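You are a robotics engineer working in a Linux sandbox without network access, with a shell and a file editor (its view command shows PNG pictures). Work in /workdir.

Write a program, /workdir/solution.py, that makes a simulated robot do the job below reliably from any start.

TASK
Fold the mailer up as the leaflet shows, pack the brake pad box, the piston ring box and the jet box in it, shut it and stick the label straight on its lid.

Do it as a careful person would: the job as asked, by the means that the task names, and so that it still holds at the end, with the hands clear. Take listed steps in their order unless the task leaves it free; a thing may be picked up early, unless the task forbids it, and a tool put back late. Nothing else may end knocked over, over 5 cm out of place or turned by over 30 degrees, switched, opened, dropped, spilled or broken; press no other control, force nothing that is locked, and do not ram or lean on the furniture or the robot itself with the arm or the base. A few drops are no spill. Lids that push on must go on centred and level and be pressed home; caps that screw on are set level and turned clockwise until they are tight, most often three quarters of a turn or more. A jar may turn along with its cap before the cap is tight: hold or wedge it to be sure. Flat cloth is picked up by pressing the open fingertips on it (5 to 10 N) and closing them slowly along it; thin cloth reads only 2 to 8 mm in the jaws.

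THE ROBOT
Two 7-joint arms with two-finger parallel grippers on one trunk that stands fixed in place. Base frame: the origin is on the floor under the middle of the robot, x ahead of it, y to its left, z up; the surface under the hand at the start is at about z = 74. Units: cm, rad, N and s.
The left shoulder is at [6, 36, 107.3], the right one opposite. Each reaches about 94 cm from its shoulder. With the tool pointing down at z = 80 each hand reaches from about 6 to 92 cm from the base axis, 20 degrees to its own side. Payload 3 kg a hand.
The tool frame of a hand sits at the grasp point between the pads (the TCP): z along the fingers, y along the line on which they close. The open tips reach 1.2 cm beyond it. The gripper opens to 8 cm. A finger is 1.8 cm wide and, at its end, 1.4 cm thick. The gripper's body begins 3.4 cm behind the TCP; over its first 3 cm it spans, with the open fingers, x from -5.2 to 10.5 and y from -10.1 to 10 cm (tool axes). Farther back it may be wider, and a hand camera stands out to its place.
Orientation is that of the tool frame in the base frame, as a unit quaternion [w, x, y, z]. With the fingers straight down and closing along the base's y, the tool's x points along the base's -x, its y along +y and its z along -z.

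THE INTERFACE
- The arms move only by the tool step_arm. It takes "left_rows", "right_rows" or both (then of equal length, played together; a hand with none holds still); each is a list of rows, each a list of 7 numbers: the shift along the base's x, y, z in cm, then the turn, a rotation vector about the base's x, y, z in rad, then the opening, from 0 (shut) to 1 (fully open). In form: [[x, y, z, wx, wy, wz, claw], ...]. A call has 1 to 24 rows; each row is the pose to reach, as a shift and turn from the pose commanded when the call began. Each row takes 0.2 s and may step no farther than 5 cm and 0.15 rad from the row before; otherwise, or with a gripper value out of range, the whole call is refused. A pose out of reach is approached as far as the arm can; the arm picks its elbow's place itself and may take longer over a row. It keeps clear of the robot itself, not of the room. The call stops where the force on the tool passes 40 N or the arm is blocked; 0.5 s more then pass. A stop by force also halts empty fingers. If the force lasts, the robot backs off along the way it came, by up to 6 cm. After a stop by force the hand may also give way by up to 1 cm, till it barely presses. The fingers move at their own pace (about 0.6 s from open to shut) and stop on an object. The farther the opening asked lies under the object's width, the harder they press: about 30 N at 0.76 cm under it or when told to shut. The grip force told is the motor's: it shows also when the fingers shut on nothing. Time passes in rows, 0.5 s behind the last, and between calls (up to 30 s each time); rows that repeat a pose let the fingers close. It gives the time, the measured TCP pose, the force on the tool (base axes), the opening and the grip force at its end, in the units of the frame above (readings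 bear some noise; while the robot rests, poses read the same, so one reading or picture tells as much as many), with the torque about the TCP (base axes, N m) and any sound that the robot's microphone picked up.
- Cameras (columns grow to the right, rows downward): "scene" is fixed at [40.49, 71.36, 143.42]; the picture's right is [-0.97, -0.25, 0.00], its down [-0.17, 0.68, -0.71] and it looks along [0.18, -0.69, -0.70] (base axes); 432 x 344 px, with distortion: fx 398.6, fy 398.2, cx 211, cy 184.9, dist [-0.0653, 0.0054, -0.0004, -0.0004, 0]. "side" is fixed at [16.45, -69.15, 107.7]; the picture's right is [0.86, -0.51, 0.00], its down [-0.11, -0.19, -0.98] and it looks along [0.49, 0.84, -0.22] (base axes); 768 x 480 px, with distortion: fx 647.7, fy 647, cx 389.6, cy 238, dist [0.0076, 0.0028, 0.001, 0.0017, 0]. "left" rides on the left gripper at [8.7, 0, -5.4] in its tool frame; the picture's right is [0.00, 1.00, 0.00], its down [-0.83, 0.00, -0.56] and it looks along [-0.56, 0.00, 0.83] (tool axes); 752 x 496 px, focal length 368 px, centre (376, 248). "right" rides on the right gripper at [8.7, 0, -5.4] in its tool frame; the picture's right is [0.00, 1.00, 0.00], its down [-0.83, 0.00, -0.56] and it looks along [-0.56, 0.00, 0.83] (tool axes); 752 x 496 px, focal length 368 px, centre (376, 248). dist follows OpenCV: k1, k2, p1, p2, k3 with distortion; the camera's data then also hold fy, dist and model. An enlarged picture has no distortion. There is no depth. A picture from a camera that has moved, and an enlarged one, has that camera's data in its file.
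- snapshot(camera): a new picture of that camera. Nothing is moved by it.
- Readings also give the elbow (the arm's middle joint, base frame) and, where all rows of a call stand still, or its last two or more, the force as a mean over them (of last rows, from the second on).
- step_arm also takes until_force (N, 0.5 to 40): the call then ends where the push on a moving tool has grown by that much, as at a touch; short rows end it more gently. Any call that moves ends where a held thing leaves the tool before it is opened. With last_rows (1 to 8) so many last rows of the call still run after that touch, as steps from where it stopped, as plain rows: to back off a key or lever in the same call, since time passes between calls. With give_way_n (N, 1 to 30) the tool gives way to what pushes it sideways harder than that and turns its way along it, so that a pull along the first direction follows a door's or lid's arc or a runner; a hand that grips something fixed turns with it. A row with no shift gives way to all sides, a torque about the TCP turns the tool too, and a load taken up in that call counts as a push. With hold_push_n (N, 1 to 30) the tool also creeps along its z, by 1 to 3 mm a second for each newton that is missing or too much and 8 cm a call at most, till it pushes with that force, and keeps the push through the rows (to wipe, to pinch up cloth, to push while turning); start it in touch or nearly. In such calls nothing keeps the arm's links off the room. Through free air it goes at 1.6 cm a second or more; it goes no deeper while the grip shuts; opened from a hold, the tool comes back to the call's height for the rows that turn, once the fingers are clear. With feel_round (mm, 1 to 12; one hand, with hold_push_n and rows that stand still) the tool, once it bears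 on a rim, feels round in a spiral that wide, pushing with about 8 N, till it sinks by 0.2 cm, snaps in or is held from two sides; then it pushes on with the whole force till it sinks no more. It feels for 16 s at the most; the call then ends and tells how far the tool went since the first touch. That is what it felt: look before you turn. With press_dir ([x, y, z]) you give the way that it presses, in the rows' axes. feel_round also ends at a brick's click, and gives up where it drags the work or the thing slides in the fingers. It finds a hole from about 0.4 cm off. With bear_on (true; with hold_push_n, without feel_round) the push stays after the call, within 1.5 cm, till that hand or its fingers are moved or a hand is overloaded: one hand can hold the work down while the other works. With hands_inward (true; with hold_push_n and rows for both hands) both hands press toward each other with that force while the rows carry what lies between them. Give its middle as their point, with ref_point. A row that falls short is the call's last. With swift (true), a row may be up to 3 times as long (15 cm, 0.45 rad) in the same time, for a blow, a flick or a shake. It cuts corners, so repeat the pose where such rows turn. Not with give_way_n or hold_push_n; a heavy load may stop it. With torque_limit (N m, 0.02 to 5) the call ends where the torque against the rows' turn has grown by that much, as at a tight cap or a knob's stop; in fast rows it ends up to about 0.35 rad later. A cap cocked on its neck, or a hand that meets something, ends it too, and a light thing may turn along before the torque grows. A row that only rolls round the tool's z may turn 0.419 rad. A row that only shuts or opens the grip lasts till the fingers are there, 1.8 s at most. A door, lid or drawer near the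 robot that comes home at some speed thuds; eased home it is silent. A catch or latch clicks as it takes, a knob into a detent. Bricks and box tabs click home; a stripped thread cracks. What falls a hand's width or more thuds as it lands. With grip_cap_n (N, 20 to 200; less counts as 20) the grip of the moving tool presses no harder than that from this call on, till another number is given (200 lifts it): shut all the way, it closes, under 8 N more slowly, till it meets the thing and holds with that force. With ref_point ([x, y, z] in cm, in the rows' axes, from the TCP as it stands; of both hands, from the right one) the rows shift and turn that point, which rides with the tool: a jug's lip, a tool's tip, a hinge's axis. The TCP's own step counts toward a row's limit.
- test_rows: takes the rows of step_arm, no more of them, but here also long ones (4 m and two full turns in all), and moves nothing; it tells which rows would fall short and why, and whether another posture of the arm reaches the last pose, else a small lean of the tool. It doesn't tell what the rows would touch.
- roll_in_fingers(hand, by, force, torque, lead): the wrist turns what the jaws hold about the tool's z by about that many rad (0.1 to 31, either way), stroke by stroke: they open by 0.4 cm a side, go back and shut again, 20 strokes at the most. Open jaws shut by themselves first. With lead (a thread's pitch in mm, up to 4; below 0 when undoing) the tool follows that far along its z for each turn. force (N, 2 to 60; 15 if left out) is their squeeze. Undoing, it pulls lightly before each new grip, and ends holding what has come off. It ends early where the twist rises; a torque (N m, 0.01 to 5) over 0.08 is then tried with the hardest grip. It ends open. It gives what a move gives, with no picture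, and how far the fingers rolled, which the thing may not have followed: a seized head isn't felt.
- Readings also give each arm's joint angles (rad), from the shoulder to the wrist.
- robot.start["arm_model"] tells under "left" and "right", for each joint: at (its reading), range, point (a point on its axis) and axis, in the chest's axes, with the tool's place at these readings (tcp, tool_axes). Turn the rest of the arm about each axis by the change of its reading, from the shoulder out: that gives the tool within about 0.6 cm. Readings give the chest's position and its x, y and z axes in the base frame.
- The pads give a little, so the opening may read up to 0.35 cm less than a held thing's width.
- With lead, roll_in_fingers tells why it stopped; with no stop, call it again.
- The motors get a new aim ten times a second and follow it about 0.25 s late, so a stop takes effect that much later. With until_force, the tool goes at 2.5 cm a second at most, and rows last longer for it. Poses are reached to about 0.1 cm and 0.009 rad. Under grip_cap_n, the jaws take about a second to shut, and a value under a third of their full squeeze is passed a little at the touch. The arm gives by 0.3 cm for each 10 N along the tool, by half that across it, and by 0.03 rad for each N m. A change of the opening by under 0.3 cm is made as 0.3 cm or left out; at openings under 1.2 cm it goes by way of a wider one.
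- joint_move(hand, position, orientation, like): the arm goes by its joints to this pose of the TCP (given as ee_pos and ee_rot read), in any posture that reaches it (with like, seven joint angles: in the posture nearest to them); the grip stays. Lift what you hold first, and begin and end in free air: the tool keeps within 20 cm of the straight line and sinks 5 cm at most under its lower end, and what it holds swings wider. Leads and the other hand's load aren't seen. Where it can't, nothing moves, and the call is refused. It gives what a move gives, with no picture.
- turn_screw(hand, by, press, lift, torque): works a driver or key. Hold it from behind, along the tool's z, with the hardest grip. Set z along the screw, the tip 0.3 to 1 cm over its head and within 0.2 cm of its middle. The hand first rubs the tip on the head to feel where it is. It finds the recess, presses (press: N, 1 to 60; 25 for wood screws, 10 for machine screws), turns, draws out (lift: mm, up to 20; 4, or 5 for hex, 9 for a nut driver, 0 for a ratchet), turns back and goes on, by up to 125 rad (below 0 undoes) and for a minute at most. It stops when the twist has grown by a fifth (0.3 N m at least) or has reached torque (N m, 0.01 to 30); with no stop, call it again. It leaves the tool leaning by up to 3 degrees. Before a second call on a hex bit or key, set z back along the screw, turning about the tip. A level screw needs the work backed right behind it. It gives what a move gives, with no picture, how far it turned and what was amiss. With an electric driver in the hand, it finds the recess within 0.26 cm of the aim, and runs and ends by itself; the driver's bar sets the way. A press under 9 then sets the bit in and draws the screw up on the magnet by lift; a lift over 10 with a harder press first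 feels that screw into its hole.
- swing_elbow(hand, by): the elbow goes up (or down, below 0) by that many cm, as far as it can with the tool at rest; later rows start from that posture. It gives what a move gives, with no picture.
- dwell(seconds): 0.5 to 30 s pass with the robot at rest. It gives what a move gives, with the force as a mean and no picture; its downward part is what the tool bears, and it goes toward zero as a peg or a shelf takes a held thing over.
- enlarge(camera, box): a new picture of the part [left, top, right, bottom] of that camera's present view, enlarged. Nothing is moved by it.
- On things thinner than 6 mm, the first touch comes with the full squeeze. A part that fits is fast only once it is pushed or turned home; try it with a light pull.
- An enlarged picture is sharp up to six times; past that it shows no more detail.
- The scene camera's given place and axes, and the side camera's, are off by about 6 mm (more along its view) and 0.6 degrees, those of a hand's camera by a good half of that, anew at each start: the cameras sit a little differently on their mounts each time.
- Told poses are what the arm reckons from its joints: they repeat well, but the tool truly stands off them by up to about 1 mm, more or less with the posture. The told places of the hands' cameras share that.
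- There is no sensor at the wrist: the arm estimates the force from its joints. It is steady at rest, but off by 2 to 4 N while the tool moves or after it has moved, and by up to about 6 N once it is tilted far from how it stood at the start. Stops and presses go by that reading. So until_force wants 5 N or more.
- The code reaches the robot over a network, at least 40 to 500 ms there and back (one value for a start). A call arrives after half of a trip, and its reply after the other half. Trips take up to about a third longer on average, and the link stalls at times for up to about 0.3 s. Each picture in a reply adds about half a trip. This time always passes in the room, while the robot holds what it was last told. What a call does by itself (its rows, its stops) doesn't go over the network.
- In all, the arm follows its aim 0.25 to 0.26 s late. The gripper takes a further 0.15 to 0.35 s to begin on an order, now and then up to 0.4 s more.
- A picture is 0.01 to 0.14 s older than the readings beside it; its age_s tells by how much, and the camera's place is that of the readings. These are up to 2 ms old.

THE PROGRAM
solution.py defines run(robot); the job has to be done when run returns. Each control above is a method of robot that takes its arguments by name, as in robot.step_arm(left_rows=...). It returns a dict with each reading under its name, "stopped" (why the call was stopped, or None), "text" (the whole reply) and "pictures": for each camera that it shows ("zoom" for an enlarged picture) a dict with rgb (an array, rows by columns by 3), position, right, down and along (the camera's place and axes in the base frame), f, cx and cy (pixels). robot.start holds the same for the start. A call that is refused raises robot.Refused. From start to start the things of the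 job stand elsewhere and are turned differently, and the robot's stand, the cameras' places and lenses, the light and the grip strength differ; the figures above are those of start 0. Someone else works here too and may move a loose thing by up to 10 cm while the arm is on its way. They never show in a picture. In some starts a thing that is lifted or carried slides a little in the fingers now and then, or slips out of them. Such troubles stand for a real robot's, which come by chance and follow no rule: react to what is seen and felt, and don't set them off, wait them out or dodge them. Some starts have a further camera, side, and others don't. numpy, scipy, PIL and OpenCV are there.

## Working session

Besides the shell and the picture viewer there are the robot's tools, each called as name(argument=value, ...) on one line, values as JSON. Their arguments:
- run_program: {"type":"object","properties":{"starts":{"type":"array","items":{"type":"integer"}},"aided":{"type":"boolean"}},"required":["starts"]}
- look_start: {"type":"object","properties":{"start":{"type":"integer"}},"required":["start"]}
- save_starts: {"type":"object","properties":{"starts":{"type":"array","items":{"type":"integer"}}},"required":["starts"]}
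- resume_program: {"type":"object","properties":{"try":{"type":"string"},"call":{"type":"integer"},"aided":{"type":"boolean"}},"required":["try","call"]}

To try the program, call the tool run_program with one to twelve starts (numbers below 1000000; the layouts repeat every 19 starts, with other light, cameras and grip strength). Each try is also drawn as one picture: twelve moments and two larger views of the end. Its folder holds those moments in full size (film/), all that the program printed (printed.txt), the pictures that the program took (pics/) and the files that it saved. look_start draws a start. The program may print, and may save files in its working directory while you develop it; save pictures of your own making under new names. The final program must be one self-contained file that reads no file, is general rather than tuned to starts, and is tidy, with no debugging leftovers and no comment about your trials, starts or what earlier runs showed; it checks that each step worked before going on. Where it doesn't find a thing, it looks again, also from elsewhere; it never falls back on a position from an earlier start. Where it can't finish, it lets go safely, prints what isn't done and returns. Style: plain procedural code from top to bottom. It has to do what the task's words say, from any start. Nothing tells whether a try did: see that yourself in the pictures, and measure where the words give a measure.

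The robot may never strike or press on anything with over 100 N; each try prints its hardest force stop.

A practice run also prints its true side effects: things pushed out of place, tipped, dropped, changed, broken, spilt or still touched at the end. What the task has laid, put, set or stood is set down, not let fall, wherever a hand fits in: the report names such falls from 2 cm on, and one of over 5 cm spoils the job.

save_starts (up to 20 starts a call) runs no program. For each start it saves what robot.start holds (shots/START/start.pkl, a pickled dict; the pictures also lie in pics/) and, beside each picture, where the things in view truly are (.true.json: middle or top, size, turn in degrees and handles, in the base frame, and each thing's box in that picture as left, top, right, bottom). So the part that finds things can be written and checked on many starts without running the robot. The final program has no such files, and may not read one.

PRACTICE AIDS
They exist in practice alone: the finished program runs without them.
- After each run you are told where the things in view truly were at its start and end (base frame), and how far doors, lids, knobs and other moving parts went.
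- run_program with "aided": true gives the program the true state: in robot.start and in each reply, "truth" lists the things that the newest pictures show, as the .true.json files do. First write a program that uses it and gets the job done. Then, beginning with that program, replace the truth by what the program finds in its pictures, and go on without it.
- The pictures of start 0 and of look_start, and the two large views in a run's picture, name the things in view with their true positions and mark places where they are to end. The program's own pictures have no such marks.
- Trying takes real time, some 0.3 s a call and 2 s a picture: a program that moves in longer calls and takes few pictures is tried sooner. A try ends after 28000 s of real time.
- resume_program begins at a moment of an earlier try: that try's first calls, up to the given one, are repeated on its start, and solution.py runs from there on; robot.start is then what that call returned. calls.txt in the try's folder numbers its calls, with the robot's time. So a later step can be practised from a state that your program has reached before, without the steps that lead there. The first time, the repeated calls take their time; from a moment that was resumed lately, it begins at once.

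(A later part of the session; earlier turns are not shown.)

View /workdir/v/a.png

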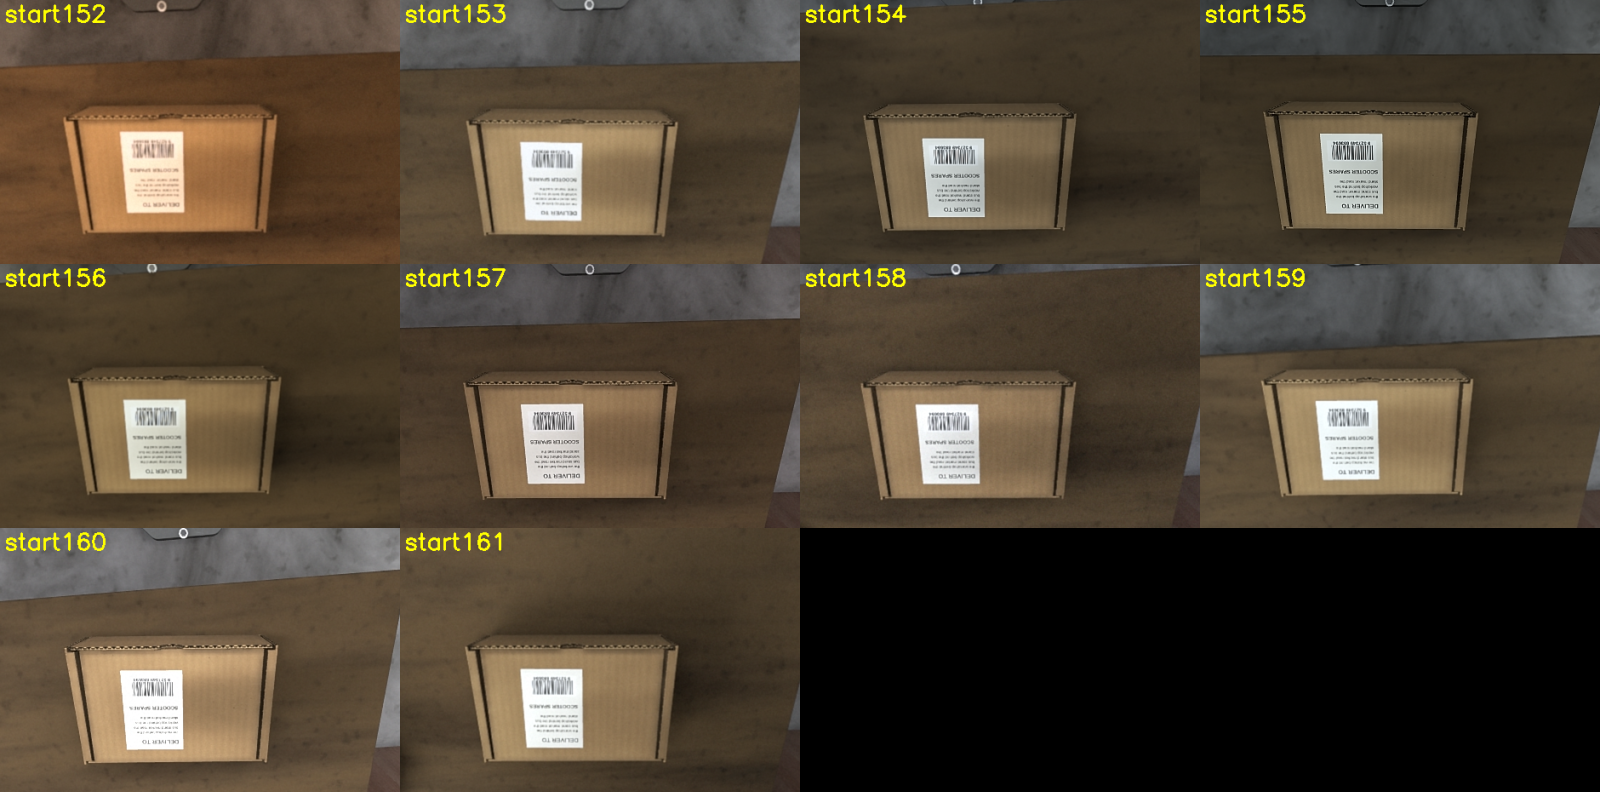

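run_program(starts=[162,163,164,165,166,167,168,169,170])

```text
start 162: the program ran to its end; ended at 1179 s after 485 calls; force stops 1, the hardest at 40 N; side effects: none; picture: runs/120_start162/film.png
truly, at the start (base frame, cm): mailer middle [43.2, -5.6, 74.1], turned -82.0 degrees; brake pad box middle [59.4, 22.4, 74.9], turned 0.0 degrees; mailer inside top [43.6, -5.5, 74.3], turned -82.0 degrees; piston ring box middle [75.8, 19.3, 74.8], turned -114.0 degrees; jet box middle [67.3, 15.3, 74.8], turned -96.0 degrees; label middle [58.5, -30.2, 81.5], turned -100.0 degrees; label feeder middle [62.5, -30.9, 77.7], turned -100.0 degrees; mailer right inner wall middle [46.0, -26.5, 74.1], turned to 0.0 degrees (shut 90.0, open 0.0); mailer right wall top middle [45.5, -22.7, 74.1], turned to 0.0 degrees (shut 90.0, open 0.0); mailer right outer wall middle [45.0, -18.9, 74.1], turned to 0.0 degrees (shut 90.0, open 0.0); mailer right back ear middle [54.3, -16.4, 74.1], turned to 0.0 degrees (shut 90.0, open 0.0); mailer right lid wing middle [63.8, -14.2, 74.1], turned to 0.0 degrees (shut 90.0, open 0.0); mailer right front ear middle [35.4, -19.0, 74.1], turned to -0.0 degrees (shut 90.0, open 0.0); mailer back wall middle [52.8, -4.3, 74.1], turned to -0.0 degrees (shut 90.0, open 0.0); washed float bowl middle [53.0, -50.5, 75.8], turned -90.0 degrees; mailer left lid wing middle [60.8, 8.3, 74.1], turned to 0.0 degrees (shut 90.0, open 0.0)
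truly, at the end (base frame, cm): mailer middle [46.4, -0.1, 74.1], turned -92.0 degrees; brake pad box middle [46.6, 3.9, 75.2], turned 86.0 degrees; mailer inside top [46.8, -0.1, 74.3], turned -92.0 degrees; piston ring box middle [48.7, -3.9, 75.1], turned -93.0 degrees; jet box middle [43.8, -3.0, 75.1], turned -3.0 degrees; label middle [46.4, -2.2, 81.2], turned -93.0 degrees; mailer left wall top middle [46.8, 9.4, 81.3], turned to 88.2 degrees (shut 90.0, open 0.0); mailer right wall top middle [46.0, -9.6, 81.3], turned to 88.0 degrees (shut 90.0, open 0.0); mailer left outer wall middle [46.8, 9.7, 77.7], turned to 89.6 degrees (shut 90.0, open 0.0); mailer right outer wall middle [46.0, -10.0, 77.7], turned to 89.6 degrees (shut 90.0, open 0.0); mailer left lid wing middle [46.9, 8.2, 78.4], turned to 98.0 degrees (shut 90.0, open 0.0); mailer left front ear middle [43.3, 9.5, 77.6], turned to 90.0 degrees (shut 90.0, open 0.0); mailer right front ear middle [42.6, -9.5, 77.6], turned to 90.0 degrees (shut 90.0, open 0.0); mailer left inner wall middle [46.7, 9.0, 77.8], turned to 91.2 degrees (shut 90.0, open 0.0); mailer right lid wing middle [46.2, -8.2, 78.4], turned to 103.1 degrees (shut 90.0, open 0.0); mailer right inner wall middle [46.0, -9.3, 77.8], turned to 91.4 degrees (shut 90.0, open 0.0)
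truly, parts that move: mailer right inner wall turns from 90 (shut) to 0 (open) degrees: 0 at the start, 0 to 110.5 on the way, 91.4 at the end; mailer right wall top turns from 90 (shut) to 0 (open) degrees: 0 at the start, -0.3 to 98.2 on the way, 88 at the end; mailer right outer wall turns from 90 (shut) to 0 (open) degrees: 0 at the start, -0.8 to 90.6 on the way, 89.6 at the end; mailer right back ear turns from 90 (shut) to 0 (open) degrees: 0 at the start, 0 to 172 on the way, 90 at the end; mailer right lid wing turns from 90 (shut) to 0 (open) degrees: 0 at the start, -5.2 to 172 on the way, 103.1 at the end; mailer right front ear turns from 90 (shut) to 0 (open) degrees: -0 at the start, -41.6 to 172 on the way, 90 at the end; mailer back wall turns from 90 (shut) to 0 (open) degrees: -0 at the start, -0 to 133.3 on the way, 90.7 at the end; mailer left lid wing turns from 90 (shut) to 0 (open) degrees: 0 at the start, -6.6 to 164.7 on the way, 98 at the end
The mailer is folded, packed, shut and labelled.

start 163: the program ran to its end; ended at 1201 s after 513 calls; force stops 0; side effects: none; picture: runs/120_start163/film.png
truly, at the start (base frame, cm): mailer middle [41.0, 7.0, 74.1], turned -99.0 degrees; brake pad box middle [53.4, 37.1, 74.9], turned 31.0 degrees; mailer inside top [41.4, 7.0, 74.3], turned -99.0 degrees; piston ring box middle [64.3, 39.6, 74.8], turned 86.0 degrees; jet box middle [67.1, 29.5, 74.8], turned 60.0 degrees; label middle [53.5, -20.7, 81.5], turned -75.0 degrees; label feeder middle [57.5, -19.7, 77.7], turned -75.0 degrees; mailer right back ear middle [48.5, -6.6, 74.1], turned to 0.0 degrees (shut 90.0, open 0.0); mailer right lid wing middle [58.2, -7.2, 74.1], turned to 0.0 degrees (shut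 90.0, open 0.0); mailer left inner wall middle [44.3, 27.9, 74.1], turned to 0.0 degrees (shut 90.0, open 0.0); mailer right outer wall middle [38.9, -6.2, 74.1], turned to 0.0 degrees (shut 90.0, open 0.0); mailer right wall top middle [38.3, -10.0, 74.1], turned to 0.0 degrees (shut 90.0, open 0.0); mailer left wall top middle [43.7, 24.1, 74.1], turned to 0.0 degrees (shut 90.0, open 0.0); mailer right inner wall middle [37.7, -13.8, 74.1], turned to 0.0 degrees (shut 90.0, open 0.0); mailer back wall middle [50.6, 5.5, 74.1], turned to -0.0 degrees (shut 90.0, open 0.0); mailer lid middle [60.0, 4.0, 74.1], turned to -0.0 degrees (shut 90.0, open 0.0)
truly, at the end (base frame, cm): mailer middle [46.2, 9.5, 74.1], turned -92.0 degrees; brake pad box middle [46.4, 13.5, 75.2], turned 86.0 degrees; mailer inside top [46.6, 9.5, 74.3], turned -92.0 degrees; piston ring box middle [48.6, 5.8, 75.1], turned 85.0 degrees; jet box middle [43.7, 6.9, 75.1], turned 178.0 degrees; label middle [45.6, 7.5, 81.2], turned -92.0 degrees; mailer right wall top middle [45.8, 0.0, 81.3], turned to 88.5 degrees (shut 90.0, open 0.0); mailer left wall top middle [46.6, 19.0, 81.3], turned to 89.4 degrees (shut 90.0, open 0.0); label feeder middle [57.3, -19.7, 77.7], turned -75.0 degrees; mailer right outer wall middle [45.8, -0.4, 77.7], turned to 89.6 degrees (shut 90.0, open 0.0); mailer left outer wall middle [46.6, 19.3, 77.7], turned to 89.6 degrees (shut 90.0, open 0.0); mailer right front ear middle [42.4, 0.1, 77.6], turned to 90.0 degrees (shut 90.0, open 0.0); mailer right lid wing middle [46.0, 1.4, 78.4], turned to 103.1 degrees (shut 90.0, open 0.0); mailer right inner wall middle [45.8, 0.4, 77.8], turned to 90.9 degrees (shut 90.0, open 0.0); mailer left lid wing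 middle [46.7, 17.8, 78.4], turned to 97.6 degrees (shut 90.0, open 0.0); mailer left front ear middle [43.2, 19.1, 77.6], turned to 89.7 degrees (shut 90.0, open 0.0)
truly, parts that move: mailer right back ear turns from 90 (shut) to 0 (open) degrees: 0 at the start, 0 to 172 on the way, 89.7 at the end; mailer right lid wing turns from 90 (shut) to 0 (open) degrees: 0 at the start, -2.2 to 172 on the way, 103.1 at the end; mailer left inner wall turns from 90 (shut) to 0 (open) degrees: 0 at the start, 0 to 105.8 on the way, 90 at the end; mailer right outer wall turns from 90 (shut) to 0 (open) degrees: 0 at the start, -0.6 to 90.6 on the way, 89.6 at the end; mailer right wall top turns from 90 (shut) to 0 (open) degrees: 0 at the start, -0.3 to 99.3 on the way, 88.5 at the end; mailer left wall top turns from 90 (shut) to 0 (open) degrees: 0 at the start, -0.3 to 99.2 on the way, 89.4 at the end; mailer right inner wall turns from 90 (shut) to 0 (open) degrees: 0 at the start, 0 to 110.5 on the way, 90.9 at the end; mailer back wall turns from 90 (shut) to 0 (open) degrees: -0 at the start, -0 to 133 on the way, 90.7 at the end
The mailer is folded, packed, shut and labelled.

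start 164: the program ran to its end; ended at 1040 s after 475 calls; force stops 1, the hardest at 40 N; side effects: none; picture: runs/120_start164/film.png
truly, at the start (base frame, cm): mailer middle [48.9, -6.2, 74.1], turned -84.0 degrees; brake pad box middle [52.3, 29.1, 74.9], turned 95.0 degrees; mailer inside top [49.3, -6.2, 74.3], turned -84.0 degrees; piston ring box middle [69.8, 26.4, 74.8], turned 37.0 degrees; jet box middle [60.2, 16.7, 74.8], turned -85.0 degrees; label middle [60.5, -25.9, 81.5], turned -115.0 degrees; mailer left inner wall middle [46.6, 14.7, 74.2], turned to -0.0 degrees (shut 90.0, open 0.0); mailer right outer wall middle [50.3, -19.6, 74.1], turned to 0.0 degrees (shut 90.0, open 0.0); mailer right back ear middle [59.7, -17.4, 74.1], turned to 0.0 degrees (shut 90.0, open 0.0); mailer back wall middle [58.5, -5.2, 74.1], turned to -0.0 degrees (shut 90.0, open 0.0); mailer left wall top middle [47.0, 10.9, 74.2], turned to -0.0 degrees (shut 90.0, open 0.0); mailer right wall top middle [50.8, -23.4, 74.1], turned to 0.0 degrees (shut 90.0, open 0.0); mailer left back ear middle [57.1, 7.0, 74.1], turned to 0.0 degrees (shut 90.0, open 0.0); label feeder middle [64.2, -27.6, 77.7], turned -115.0 degrees; mailer right front ear middle [40.7, -19.5, 74.1], turned to -0.0 degrees (shut 90.0, open 0.0); mailer left outer wall middle [47.4, 7.1, 74.2], turned to -0.0 degrees (shut 90.0, open 0.0)
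truly, at the end (base frame, cm): mailer middle [46.4, 4.0, 74.1], turned -92.0 degrees; brake pad box middle [46.6, 7.8, 75.2], turned 86.0 degrees; mailer inside top [46.8, 4.0, 74.3], turned -92.0 degrees; piston ring box middle [48.8, 0.5, 75.1], turned 87.0 degrees; jet box middle [43.8, 1.0, 75.1], turned -2.0 degrees; label middle [46.5, 1.9, 81.2], turned -92.0 degrees; mailer left wall top middle [46.7, 13.5, 81.3], turned to 88.4 degrees (shut 90.0, open 0.0); mailer right wall top middle [46.2, -5.5, 81.3], turned to 89.2 degrees (shut 90.0, open 0.0); mailer left outer wall middle [46.7, 13.9, 77.7], turned to 89.6 degrees (shut 90.0, open 0.0); mailer right outer wall middle [46.1, -5.8, 77.7], turned to 89.6 degrees (shut 90.0, open 0.0); mailer left lid wing middle [46.8, 12.4, 78.4], turned to 97.0 degrees (shut 90.0, open 0.0); mailer left front ear middle [43.3, 13.6, 77.6], turned to 90.0 degrees (shut 90.0, open 0.0); mailer left inner wall middle [46.7, 13.2, 77.8], turned to 91.0 degrees (shut 90.0, open 0.0); mailer right front ear middle [42.7, -5.4, 77.6], turned to 89.7 degrees (shut 90.0, open 0.0); mailer right lid wing middle [46.3, -4.1, 78.4], turned to 103.1 degrees (shut 90.0, open 0.0); mailer right inner wall middle [46.2, -5.1, 77.8], turned to 90.3 degrees (shut 90.0, open 0.0)
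truly, parts that move: mailer left inner wall turns from 90 (shut) to 0 (open) degrees: -0 at the start, -0.1 to 109.8 on the way, 91 at the end; mailer right outer wall turns from 90 (shut) to 0 (open) degrees: 0 at the start, -1.9 to 90.6 on the way, 89.6 at the end; mailer right back ear turns from 90 (shut) to 0 (open) degrees: 0 at the start, 0 to 172 on the way, 89.6 at the end; mailer back wall turns from 90 (shut) to 0 (open) degrees: -0 at the start, -0 to 133.3 on the way, 90.7 at the end; mailer left wall top turns from 90 (shut) to 0 (open) degrees: -0 at the start, -0.3 to 99.2 on the way, 88.4 at the end; mailer right wall top turns from 90 (shut) to 0 (open) degrees: 0 at the start, -0.3 to 99.2 on the way, 89.2 at the end; mailer left back ear turns from 90 (shut) to 0 (open) degrees: 0 at the start, 0 to 172 on the way, 90 at the end; mailer right front ear turns from 90 (shut) to 0 (open) degrees: -0 at the start, -48.1 to 172 on the way, 89.7 at the end
The mailer is folded, packed, shut and labelled.

start 165: the program ran to its end; ended at 1216 s after 516 calls; force stops 0; side effects: none; picture: runs/120_start165/film.png
truly, at the start (base frame, cm): mailer middle [44.4, -2.0, 74.1], turned -108.0 degrees; brake pad box middle [61.9, 22.3, 74.9], turned -104.0 degrees; mailer inside top [44.8, -2.1, 74.3], turned -108.0 degrees; piston ring box middle [74.5, 12.7, 74.8], turned 131.0 degrees; jet box middle [65.7, 13.8, 74.8], turned -81.0 degrees; label middle [58.7, -30.8, 81.5], turned -75.0 degrees; label feeder middle [62.6, -29.7, 77.7], turned -75.0 degrees; mailer left inner wall middle [51.0, 18.1, 74.1], turned to 0.0 degrees (shut 90.0, open 0.0); mailer right lid wing middle [59.2, -18.8, 74.1], turned to 0.0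 degrees (shut 90.0, open 0.0); mailer left wall top middle [49.8, 14.4, 74.1], turned to 0.0 degrees (shut 90.0, open 0.0); mailer right back ear middle [49.7, -16.6, 74.1], turned to 0.0 degrees (shut 90.0, open 0.0); mailer left outer wall middle [48.6, 10.8, 74.1], turned to 0.0 degrees (shut 90.0, open 0.0); green bowl gasket middle [64.5, -50.5, 75.6], turned -90.0 degrees; washed float bowl middle [53.0, -50.5, 75.8], turned -90.0 degrees; gasket rest middle [64.5, -50.5, 74.7], turned -90.0 degrees; mailer left front ear middle [39.1, 12.7, 74.1], turned to -0.0 degrees (shut 90.0, open 0.0)
truly, at the end (base frame, cm): mailer middle [47.3, -0.9, 74.1], turned -91.0 degrees; brake pad box middle [47.3, 3.1, 75.2], turned -92.0 degrees; mailer inside top [47.7, -0.9, 74.3], turned -91.0 degrees; piston ring box middle [49.5, -4.1, 75.1], turned 88.0 degrees; jet box middle [44.5, -3.7, 75.1], turned -2.0 degrees; label middle [47.3, -2.8, 81.2], turned -91.0 degrees; mailer right wall top middle [47.1, -10.4, 81.3], turned to 88.0 degrees (shut 90.0, open 0.0); mailer left wall top middle [47.4, 8.6, 81.3], turned to 88.5 degrees (shut 90.0, open 0.0); mailer right outer wall middle [47.1, -10.7, 77.7], turned to 89.6 degrees (shut 90.0, open 0.0); mailer left outer wall middle [47.4, 9.0, 77.7], turned to 89.6 degrees (shut 90.0, open 0.0); mailer left lid wing middle [47.5, 7.5, 78.4], turned to 97.0 degrees (shut 90.0, open 0.0); mailer right front ear middle [43.7, -10.3, 77.6], turned to 89.8 degrees (shut 90.0, open 0.0); mailer right lid wing middle [47.3, -9.0, 78.4], turned to 103.1 degrees (shut 90.0, open 0.0); mailer right inner wall middle [47.1, -10.0, 77.8], turned to 91.4 degrees (shut 90.0, open 0.0); mailer left front ear middle [44.0, 8.7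, 77.6], turned to 90.0 degrees (shut 90.0, open 0.0); mailer left inner wall middle [47.4, 8.3, 77.8], turned to 90.9 degrees (shut 90.0, open 0.0)
truly, parts that move: mailer left inner wall turns from 90 (shut) to 0 (open) degrees: 0 at the start, 0 to 110.3 on the way, 90.9 at the end; mailer right lid wing turns from 90 (shut) to 0 (open) degrees: 0 at the start, -4.7 to 172 on the way, 103.1 at the end; mailer left wall top turns from 90 (shut) to 0 (open) degrees: 0 at the start, -0.3 to 99.1 on the way, 88.5 at the end; mailer right back ear turns from 90 (shut) to 0 (open) degrees: 0 at the start, 0 to 172 on the way, 89.8 at the end; mailer left outer wall turns from 90 (shut) to 0 (open) degrees: 0 at the start, -0.4 to 90.6 on the way, 89.6 at the end; mailer left front ear turns from 90 (shut) to 0 (open) degrees: -0 at the start, -43.8 to 172 on the way, 90 at the end; mailer right wall top turns from 90 (shut) to 0 (open) degrees: 0 at the start, -0.3 to 96.7 on the way, 88 at the end; mailer right outer wall turns from 90 (shut) to 0 (open) degrees: 0 at the start, -1 to 90.9 on the way, 89.6 at the end
The mailer is folded, packed, shut and labelled.

start 166: the program ran to its end; ended at 1039 s after 469 calls; force stops 0; side effects: none; picture: runs/120_start166/film.png
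truly, at the start (base frame, cm): mailer middle [50.0, -6.6, 74.1], turned -83.0 degrees; brake pad box middle [64.8, 21.9, 74.9], turned -59.0 degrees; mailer inside top [50.4, -6.6, 74.3], turned -83.0 degrees; piston ring box middle [79.0, 12.1, 74.8], turned 110.0 degrees; jet box middle [77.7, 23.8, 74.8], turned -19.0 degrees; label middle [74.1, -32.9, 81.5], turned -108.0 degrees; mailer left lid wing middle [67.7, 7.1, 74.1], turned to 0.0 degrees (shut 90.0, open 0.0); mailer right inner wall middle [52.6, -27.6, 74.1], turned to 0.0 degrees (shut 90.0, open 0.0); mailer right wall top middle [52.2, -23.8, 74.1], turned to 0.0 degrees (shut 90.0, open 0.0); mailer left back ear middle [58.0, 6.7, 74.1], turned to 0.0 degrees (shut 90.0, open 0.0); mailer right outer wall middle [51.7, -19.9, 74.1], turned to 0.0 degrees (shut 90.0, open 0.0); mailer left inner wall middle [47.4, 14.3, 74.1], turned to 0.0 degrees (shut 90.0, open 0.0); mailer right back ear middle [61.0, -17.6, 74.1], turned to 0.0 degrees (shut 90.0, open 0.0); mailer left wall top middle [47.9, 10.6, 74.1], turned to 0.0 degrees (shut 90.0, open 0.0); mailer right front ear middle [42.0, -19.9, 74.1], turned to -0.0 degrees (shut 90.0, open 0.0); mailer left outer wall middle [48.4, 6.7, 74.1], turned to 0.0 degrees (shut 90.0, open 0.0)
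truly, at the end (base frame, cm): mailer middle [46.6, -2.1, 74.1], turned -92.0 degrees; brake pad box middle [46.6, 1.6, 75.2], turned -94.0 degrees; mailer inside top [47.0, -2.1, 74.3], turned -92.0 degrees; piston ring box middle [49.1, -5.6, 75.1], turned 85.0 degrees; jet box middle [44.1, -4.7, 75.1], turned -4.0 degrees; label middle [46.6, -4.0, 81.2], turned -92.0 degrees; mailer right wall top middle [46.2, -11.6, 81.3], turned to 89.0 degrees (shut 90.0, open 0.0); mailer left wall top middle [46.9, 7.4, 81.3], turned to 88.3 degrees (shut 90.0, open 0.0); mailer right outer wall middle [46.2, -12.0, 77.7], turned to 89.6 degrees (shut 90.0, open 0.0); mailer left outer wall middle [46.9, 7.7, 77.7], turned to 89.6 degrees (shut 90.0, open 0.0); mailer right front ear middle [42.8, -11.5, 77.6], turned to 89.9 degrees (shut 90.0, open 0.0); mailer right lid wing middle [46.4, -10.2, 78.4], turned to 103.1 degrees (shut 90.0, open 0.0); mailer right inner wall middle [46.3, -11.3, 77.8], turned to 90.4 degrees (shut 90.0, open 0.0); mailer left lid wing middle [47.0, 6.2, 78.4], turned to 97.5 degrees (shut 90.0, open 0.0); mailer left front ear middle [43.4, 7.5, 77.6], turned to 90.0 degrees (shut 90.0, open 0.0); mailer left inner wall middle [46.8, 7.0, 77.8], turned to 91.1 degrees (shut 90.0, open 0.0)
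truly, parts that move: mailer left lid wing turns from 90 (shut) to 0 (open) degrees: 0 at the start, -6.6 to 164.2 on the way, 97.5 at the end; mailer right inner wall turns from 90 (shut) to 0 (open) degrees: 0 at the start, 0 to 110.1 on the way, 90.4 at the end; mailer right wall top turns from 90 (shut) to 0 (open) degrees: 0 at the start, -0.3 to 99.1 on the way, 89 at the end; mailer left back ear turns from 90 (shut) to 0 (open) degrees: 0 at the start, 0 to 172 on the way, 90 at the end; mailer right outer wall turns from 90 (shut) to 0 (open) degrees: 0 at the start, -0.4 to 90.7 on the way, 89.6 at the end; mailer left inner wall turns from 90 (shut) to 0 (open) degrees: 0 at the start, 0 to 109.3 on the way, 91.1 at the end; mailer right back ear turns from 90 (shut) to 0 (open) degrees: 0 at the start, 0 to 172 on the way, 89.8 at the end; mailer left wall top turns from 90 (shut) to 0 (open) degrees: 0 at the start, -0.3 to 99.1 on the way, 88.3 at the end
The mailer is folded, packed, shut and labelled.

start 167: the program ran to its end; ended at 1045 s after 446 calls; force stops 10, the hardest at 56 N; side effects: none; picture: runs/120_start167/film.png
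truly, at the start (base frame, cm): mailer middle [43.2, 6.8, 74.1], turned -109.0 degrees; brake pad box middle [60.4, 23.3, 74.9], turned -96.0 degrees; mailer inside top [43.6, 6.7, 74.3], turned -109.0 degrees; piston ring box middle [70.8, 23.2, 74.8], turned -87.0 degrees; jet box middle [82.4, 29.2, 74.8], turned 73.0 degrees; label middle [60.0, -25.7, 81.5], turned -76.0 degrees; label feeder middle [63.9, -24.7, 77.7], turned -76.0 degrees; mailer left inner wall middle [50.0, 26.8, 74.1], turned to 0.0 degrees (shut 90.0, open 0.0); mailer right lid wing middle [57.8, -10.2, 74.1], turned to 0.0 degrees (shut 90.0, open 0.0); mailer left wall top middle [48.7, 23.2, 74.1], turned to 0.0 degrees (shut 90.0, open 0.0); mailer left outer wall middle [47.5, 19.5, 74.1], turned to 0.0 degrees (shut 90.0, open 0.0); mailer tuck flap middle [70.1, -2.3, 74.1], turned to -0.0 degrees (shut 90.0, open 0.0); mailer left front ear middle [38.1, 21.5, 74.1], turned to -0.0 degrees (shut 90.0, open 0.0); mailer right back ear middle [48.3, -7.9, 74.1], turned to 0.0 degrees (shut 90.0, open 0.0); mailer lid middle [61.4, 0.6, 74.1], turned to -0.0 degrees (shut 90.0, open 0.0); mailer leaflet middle [87.6, 2.0, 88.5], turned -90.0 degrees
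truly, at the end (base frame, cm): mailer middle [38.3, -2.1, 74.1], turned -89.0 degrees; brake pad box middle [38.7, 1.5, 75.2], turned -89.0 degrees; mailer inside top [38.7, -2.1, 74.3], turned -89.0 degrees; piston ring box middle [40.7, -5.2, 75.1], turned 2.0 degrees; jet box middle [90.2, 29.4, 74.8], turned 75.0 degrees; label middle [60.0, -25.7, 81.5], turned -76.0 degrees; mailer tuck flap middle [45.0, -2.0, 96.4], turned to 0.0 degrees (shut 90.0, open 0.0); mailer right lid wing middle [45.0, -13.3, 87.3], turned to -1.1 degrees (shut 90.0, open 0.0); door lever middle [97.1, 51.2, 102.1], turned to -0.0 degrees (shut 0.0, open 40.0)
truly, parts that move: mailer left inner wall turns from 90 (shut) to 0 (open) degrees: 0 at the start, 0 to 110.2 on the way, 90 at the end; mailer right lid wing turns from 90 (shut) to 0 (open) degrees: 0 at the start, -4.7 to 0.1 on the way, -1.1 at the end; mailer left wall top turns from 90 (shut) to 0 (open) degrees: 0 at the start, -0.3 to 99.1 on the way, 89.5 at the end; mailer left outer wall turns from 90 (shut) to 0 (open) degrees: 0 at the start, -0.5 to 90.7 on the way, 89.6 at the end; mailer tuck flap turns from 90 (shut) to 0 (open) degrees: -0 at the start, -0 to 0.1 on the way, 0 at the end; mailer left front ear turns from 90 (shut) to 0 (open) degrees: -0 at the start, -41.1 to 172 on the way, 90 at the end; mailer right back ear turns from 90 (shut) to 0 (open) degrees: 0 at the start, 0 to 172 on the way, 89.8 at the end; mailer lid turns from 90 (shut) to 0 (open) degrees: -0 at the start, -6.8 to 2.4 on the way, -1.1 at the end
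Stopped because not packed: the jet box. Not done: packing the boxes, shutting the lid, sticking the label on.

start 168: the program ran to its end; ended at 596 s after 243 calls; force stops 0; side effects: none; picture: runs/120_start168/film.png
truly, at the start (base frame, cm): mailer middle [40.5, -6.9, 74.1], turned -99.0 degrees; brake pad box middle [57.3, 16.9, 74.9], turned 71.0 degrees; mailer inside top [40.9, -7.0, 74.3], turned -99.0 degrees; piston ring box middle [68.6, 14.4, 74.8], turned 147.0 degrees; jet box middle [60.0, 8.4, 74.8], turned -85.0 degrees; label middle [56.4, -37.9, 81.5], turned -70.0 degrees; label feeder middle [60.2, -36.5, 77.7], turned -70.0 degrees; mailer right back ear middle [48.1, -20.5, 74.1], turned to 0.0 degrees (shut 90.0, open 0.0); mailer right lid wing middle [57.8, -21.1, 74.1], turned to 0.0 degrees (shut 90.0, open 0.0); mailer right inner wall middle [37.3, -27.8, 74.1], turned to 0.0 degrees (shut 90.0, open 0.0); mailer right wall top middle [37.9, -24.0, 74.1], turned to 0.0 degrees (shut 90.0, open 0.0); mailer right outer wall middle [38.5, -20.2, 74.1], turned to 0.0 degrees (shut 90.0, open 0.0); mailer left lid wing middle [61.3, 1.4, 74.1], turned to 0.0 degrees (shut 90.0, open 0.0); mailer left back ear middle [51.8, 3.7, 74.1], turned to 0.0 degrees (shut 90.0, open 0.0); mailer left inner wall middle [43.7, 13.9, 74.1], turned to 0.0 degrees (shut 90.0, open 0.0); mailer left wall top middle [43.1, 10.2, 74.1], turned to 0.0 degrees (shut 90.0, open 0.0)
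truly, at the end (base frame, cm): mailer middle [37.9, -7.4, 74.1], turned -88.0 degrees; brake pad box middle [57.3, 16.9, 74.9], turned 71.0 degrees; mailer inside top [38.3, -7.4, 74.3], turned -88.0 degrees; piston ring box middle [68.6, 14.4, 74.8], turned 147.0 degrees; jet box middle [60.0, 8.4, 74.8], turned -85.0 degrees; label middle [56.4, -37.9, 81.5], turned -70.0 degrees; mailer left lid wing middle [44.1, 4.2, 87.3], turned to -0.9 degrees (shut 90.0, open 0.0); mailer left inner wall middle [37.4, 4.7, 83.3], turned to 18.8 degrees (shut 90.0, open 0.0); mailer tuck flap middle [45.0, -7.1, 96.4], turned to 0.0 degrees (shut 90.0, open 0.0); mailer lid middle [44.6, -7.1, 87.2], turned to -1.0 degrees (shut 90.0, open 0.0); mailer right wall top middle [38.3, -16.9, 81.3], turned to 89.7 degrees (shut 90.0, open 0.0); mailer right lid wing middle [45.0, -18.5, 87.3], turned to -0.8 degrees (shut 90.0, open 0.0); mailer left wall top middle [37.3, 6.8, 80.0], turned to 53.7 degrees (shut 90.0, open 0.0); mailer left back ear middle [41.0, 2.1, 77.7], turned to 92.6 degrees (shut 90.0, open 0.0); mailer left front ear middle [34.2, 1.7, 77.5], turned to 94.7 degrees (shut 90.0, open 0.0); mailer right front ear middle [34.9, -17.0, 77.5], turned to 90.0 degrees (shut 90.0, open 0.0)
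truly, parts that move: mailer right back ear turns from 90 (shut) to 0 (open) degrees: 0 at the start, 0 to 172 on the way, 89.8 at the end; mailer right lid wing turns from 90 (shut) to 0 (open) degrees: 0 at the start, -4.8 to 0.2 on the way, -0.8 at the end; mailer right inner wall turns from 90 (shut) to 0 (open) degrees: 0 at the start, 0 to 109.1 on the way, 89.7 at the end; mailer right wall top turns from 90 (shut) to 0 (open) degrees: 0 at the start, -0.3 to 98 on the way, 89.7 at the end; mailer right outer wall turns from 90 (shut) to 0 (open) degrees: 0 at the start, -0.6 to 90.8 on the way, 89.6 at the end; mailer left lid wing turns from 90 (shut) to 0 (open) degrees: 0 at the start, -5.2 to 1 on the way, -0.9 at the end; mailer left back ear turns from 90 (shut) to 0 (open) degrees: 0 at the start, 0 to 172 on the way, 92.6 at the end; mailer left inner wall turns from 90 (shut) to 0 (open) degrees: 0 at the start, 0 to 39.2 on the way, 18.8 at the end
Stopped because a hand could not go its way. Not done: folding the mailer, packing the boxes, shutting the lid, sticking the label on.

start 169: the program ran to its end; ended at 1087 s after 500 calls; force stops 0; side effects: none; picture: runs/120_start169/film.png
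truly, at the start (base frame, cm): mailer middle [41.1, -2.2, 74.1], turned -86.0 degrees; brake pad box middle [52.9, 29.2, 74.9], turned -86.0 degrees; mailer inside top [41.5, -2.2, 74.3], turned -86.0 degrees; piston ring box middle [67.9, 18.8, 74.8], turned -25.0 degrees; jet box middle [53.3, 22.0, 74.8], turned -87.0 degrees; label middle [58.8, -26.2, 81.5], turned -108.0 degrees; label feeder middle [62.6, -27.4, 77.7], turned -108.0 degrees; mailer right back ear middle [51.4, -13.9, 74.1], turned to 0.0 degrees (shut 90.0, open 0.0); mailer right wall top middle [42.2, -19.5, 74.1], turned to 0.0 degrees (shut 90.0, open 0.0); mailer right inner wall middle [42.4, -23.3, 74.1], turned to 0.0 degrees (shut 90.0, open 0.0); mailer right outer wall middle [41.9, -15.6, 74.1], turned to 0.0 degrees (shut 90.0, open 0.0); mailer right lid wing middle [61.1, -12.4, 74.1], turned to 0.0 degrees (shut 90.0, open 0.0); mailer right front ear middle [32.3, -15.1, 74.1], turned to -0.0 degrees (shut 90.0, open 0.0); mailer back wall middle [50.8, -1.7, 74.1], turned to -0.0 degrees (shut 90.0, open 0.0); mailer left inner wall middle [39.8, 18.8, 74.1], turned to 0.0 degrees (shut 90.0, open 0.0); mailer lid middle [60.3, -1.1, 74.1], turned to -0.0 degrees (shut 90.0, open 0.0)
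truly, at the end (base frame, cm): mailer middle [47.2, 3.9, 74.1], turned -92.0 degrees; brake pad box middle [47.2, 7.9, 75.2], turned -94.0 degrees; mailer inside top [47.6, 3.9, 74.3], turned -92.0 degrees; piston ring box middle [49.5, -0.3, 75.1], turned -6.0 degrees; jet box middle [44.5, 1.3, 75.1], turned -5.0 degrees; label middle [47.4, 1.9, 81.2], turned -92.0 degrees; mailer right wall top middle [46.9, -5.6, 81.3], turned to 88.0 degrees (shut 90.0, open 0.0); mailer left wall top middle [47.5, 13.5, 81.3], turned to 88.6 degrees (shut 90.0, open 0.0); mailer right outer wall middle [46.9, -5.9, 77.7], turned to 89.6 degrees (shut 90.0, open 0.0); mailer left outer wall middle [47.5, 13.8, 77.7], turned to 89.6 degrees (shut 90.0, open 0.0); mailer right front ear middle [43.5, -5.4, 77.6], turned to 90.0 degrees (shut 90.0, open 0.0); mailer right lid wing middle [47.1, -4.1, 78.4], turned to 103.1 degrees (shut 90.0, open 0.0); mailer right inner wall middle [47.0, -5.2, 77.8], turned to 91.4 degrees (shut 90.0, open 0.0); mailer left lid wing middle [47.6, 12.3, 78.4], turned to 97.5 degrees (shut 90.0, open 0.0); mailer left front ear middle [44.1, 13.5, 77.6], turned to 90.0 degrees (shut 90.0, open 0.0); mailer left inner wall middle [47.5, 13.1, 77.8], turned to 90.9 degrees (shut 90.0, open 0.0)
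truly, parts that move: mailer right back ear turns from 90 (shut) to 0 (open) degrees: 0 at the start, 0 to 172 on the way, 89.8 at the end; mailer right wall top turns from 90 (shut) to 0 (open) degrees: 0 at the start, -0.3 to 98.1 on the way, 88 at the end; mailer right inner wall turns from 90 (shut) to 0 (open) degrees: 0 at the start, 0 to 109.7 on the way, 91.4 at the end; mailer right outer wall turns from 90 (shut) to 0 (open) degrees: 0 at the start, -1.1 to 90.6 on the way, 89.6 at the end; mailer right lid wing turns from 90 (shut) to 0 (open) degrees: 0 at the start, -4.7 to 172 on the way, 103.1 at the end; mailer right front ear turns from 90 (shut) to 0 (open) degrees: -0 at the start, -47.4 to 172 on the way, 90 at the end; mailer back wall turns from 90 (shut) to 0 (open) degrees: -0 at the start, -0 to 133.1 on the way, 90.7 at the end; mailer left inner wall turns from 90 (shut) to 0 (open) degrees: 0 at the start, -0.1 to 109.1 on the way, 90.9 at the end
The mailer is folded, packed, shut and labelled.

start 170: the program ran to its end; ended at 1286 s after 563 calls; force stops 1, the hardest at 61 N; side effects: none; picture: runs/120_start170/film.png
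truly, at the start (base frame, cm): mailer middle [36.3, -1.9, 74.1], turned -100.0 degrees; brake pad box middle [52.8, 22.4, 74.9], turned -3.0 degrees; mailer inside top [36.7, -1.9, 74.3], turned -100.0 degrees; piston ring box middle [65.9, 21.7, 74.8], turned -139.0 degrees; jet box middle [59.7, 13.0, 74.8], turned -101.0 degrees; label middle [51.9, -28.8, 81.5], turned -112.0 degrees; label feeder middle [55.6, -30.3, 77.7], turned -112.0 degrees; mailer right lid wing middle [53.3, -16.4, 74.1], turned to 0.0 degrees (shut 90.0, open 0.0); mailer right back ear middle [43.6, -15.6, 74.1], turned to 0.0 degrees (shut 90.0, open 0.0); mailer lid middle [55.2, -5.2, 74.1], turned to -0.0 degrees (shut 90.0, open 0.0); mailer tuck flap middle [64.3, -6.8, 74.1], turned to -0.0 degrees (shut 90.0, open 0.0); mailer left inner wall middle [39.9, 18.9, 74.1], turned to 0.0 degrees (shut 90.0, open 0.0); mailer back wall middle [45.9, -3.6, 74.1], turned to -0.0 degrees (shut 90.0, open 0.0); mailer leaflet middle [82.6, -3.0, 88.5], turned -90.0 degrees; mailer left wall top middle [39.3, 15.1, 74.1], turned to 0.0 degrees (shut 90.0, open 0.0); mailer right outer wall middle [34.0, -15.1, 74.1], turned to 0.0 degrees (shut 90.0, open 0.0)
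truly, at the end (base frame, cm): mailer middle [46.1, 1.0, 74.1], turned -92.0 degrees; brake pad box middle [46.1, 5.3, 75.2], turned 84.0 degrees; mailer inside top [46.5, 1.0, 74.3], turned -92.0 degrees; piston ring box middle [48.4, -2.5, 75.1], turned -94.0 degrees; jet box middle [43.2, -1.5, 75.1], turned -3.0 degrees; label middle [45.9, -0.9, 81.2], turned -92.0 degrees; mailer right wall top middle [45.8, -8.5, 81.3], turned to 89.0 degrees (shut 90.0, open 0.0); mailer left wall top middle [46.5, 10.5, 81.3], turned to 88.4 degrees (shut 90.0, open 0.0); label feeder middle [55.6, -30.3, 77.7], turned -112.0 degrees; mailer right outer wall middle [45.8, -8.8, 77.7], turned to 89.6 degrees (shut 90.0, open 0.0); mailer left outer wall middle [46.5, 10.9, 77.7], turned to 89.6 degrees (shut 90.0, open 0.0); mailer left lid wing middle [46.6, 9.4, 78.4], turned to 97.4 degrees (shut 90.0, open 0.0); mailer right front ear middle [42.4, -8.3, 77.6], turned to 89.9 degrees (shut 90.0, open 0.0); mailer left front ear middle [43.1, 10.6, 77.6], turned to 90.0 degrees (shut 90.0, open 0.0); mailer right lid wing middle [46.0, -7.1, 78.4], turned to 103.1 degrees (shut 90.0, open 0.0); mailer right inner wall middle [45.8, -8.1, 77.8], turned to 90.4 degrees (shut 90.0, open 0.0)
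truly, parts that move: mailer right lid wing turns from 90 (shut) to 0 (open) degrees: 0 at the start, -5.3 to 172 on the way, 103.1 at the end; mailer right back ear turns from 90 (shut) to 0 (open) degrees: 0 at the start, 0 to 172 on the way, 89.8 at the end; mailer lid turns from 90 (shut) to 0 (open) degrees: -0 at the start, -6.6 to 91.5 on the way, 91.4 at the end; mailer tuck flap turns from 90 (shut) to 0 (open) degrees: -0 at the start, -0.8 to 114.4 on the way, 88.2 at the end; mailer left inner wall turns from 90 (shut) to 0 (open) degrees: 0 at the start, 0 to 108.2 on the way, 91 at the end; mailer back wall turns from 90 (shut) to 0 (open) degrees: -0 at the start, -0 to 133.6 on the way, 90.8 at the end; mailer left wall top turns from 90 (shut) to 0 (open) degrees: 0 at the start, -0.3 to 99.2 on the way, 88.4 at the end; mailer right outer wall turns from 90 (shut) to 0 (open) degrees: 0 at the start, -0.5 to 90.4 on the way, 89.6 at the end
The mailer is folded, packed, shut and labelled.
```

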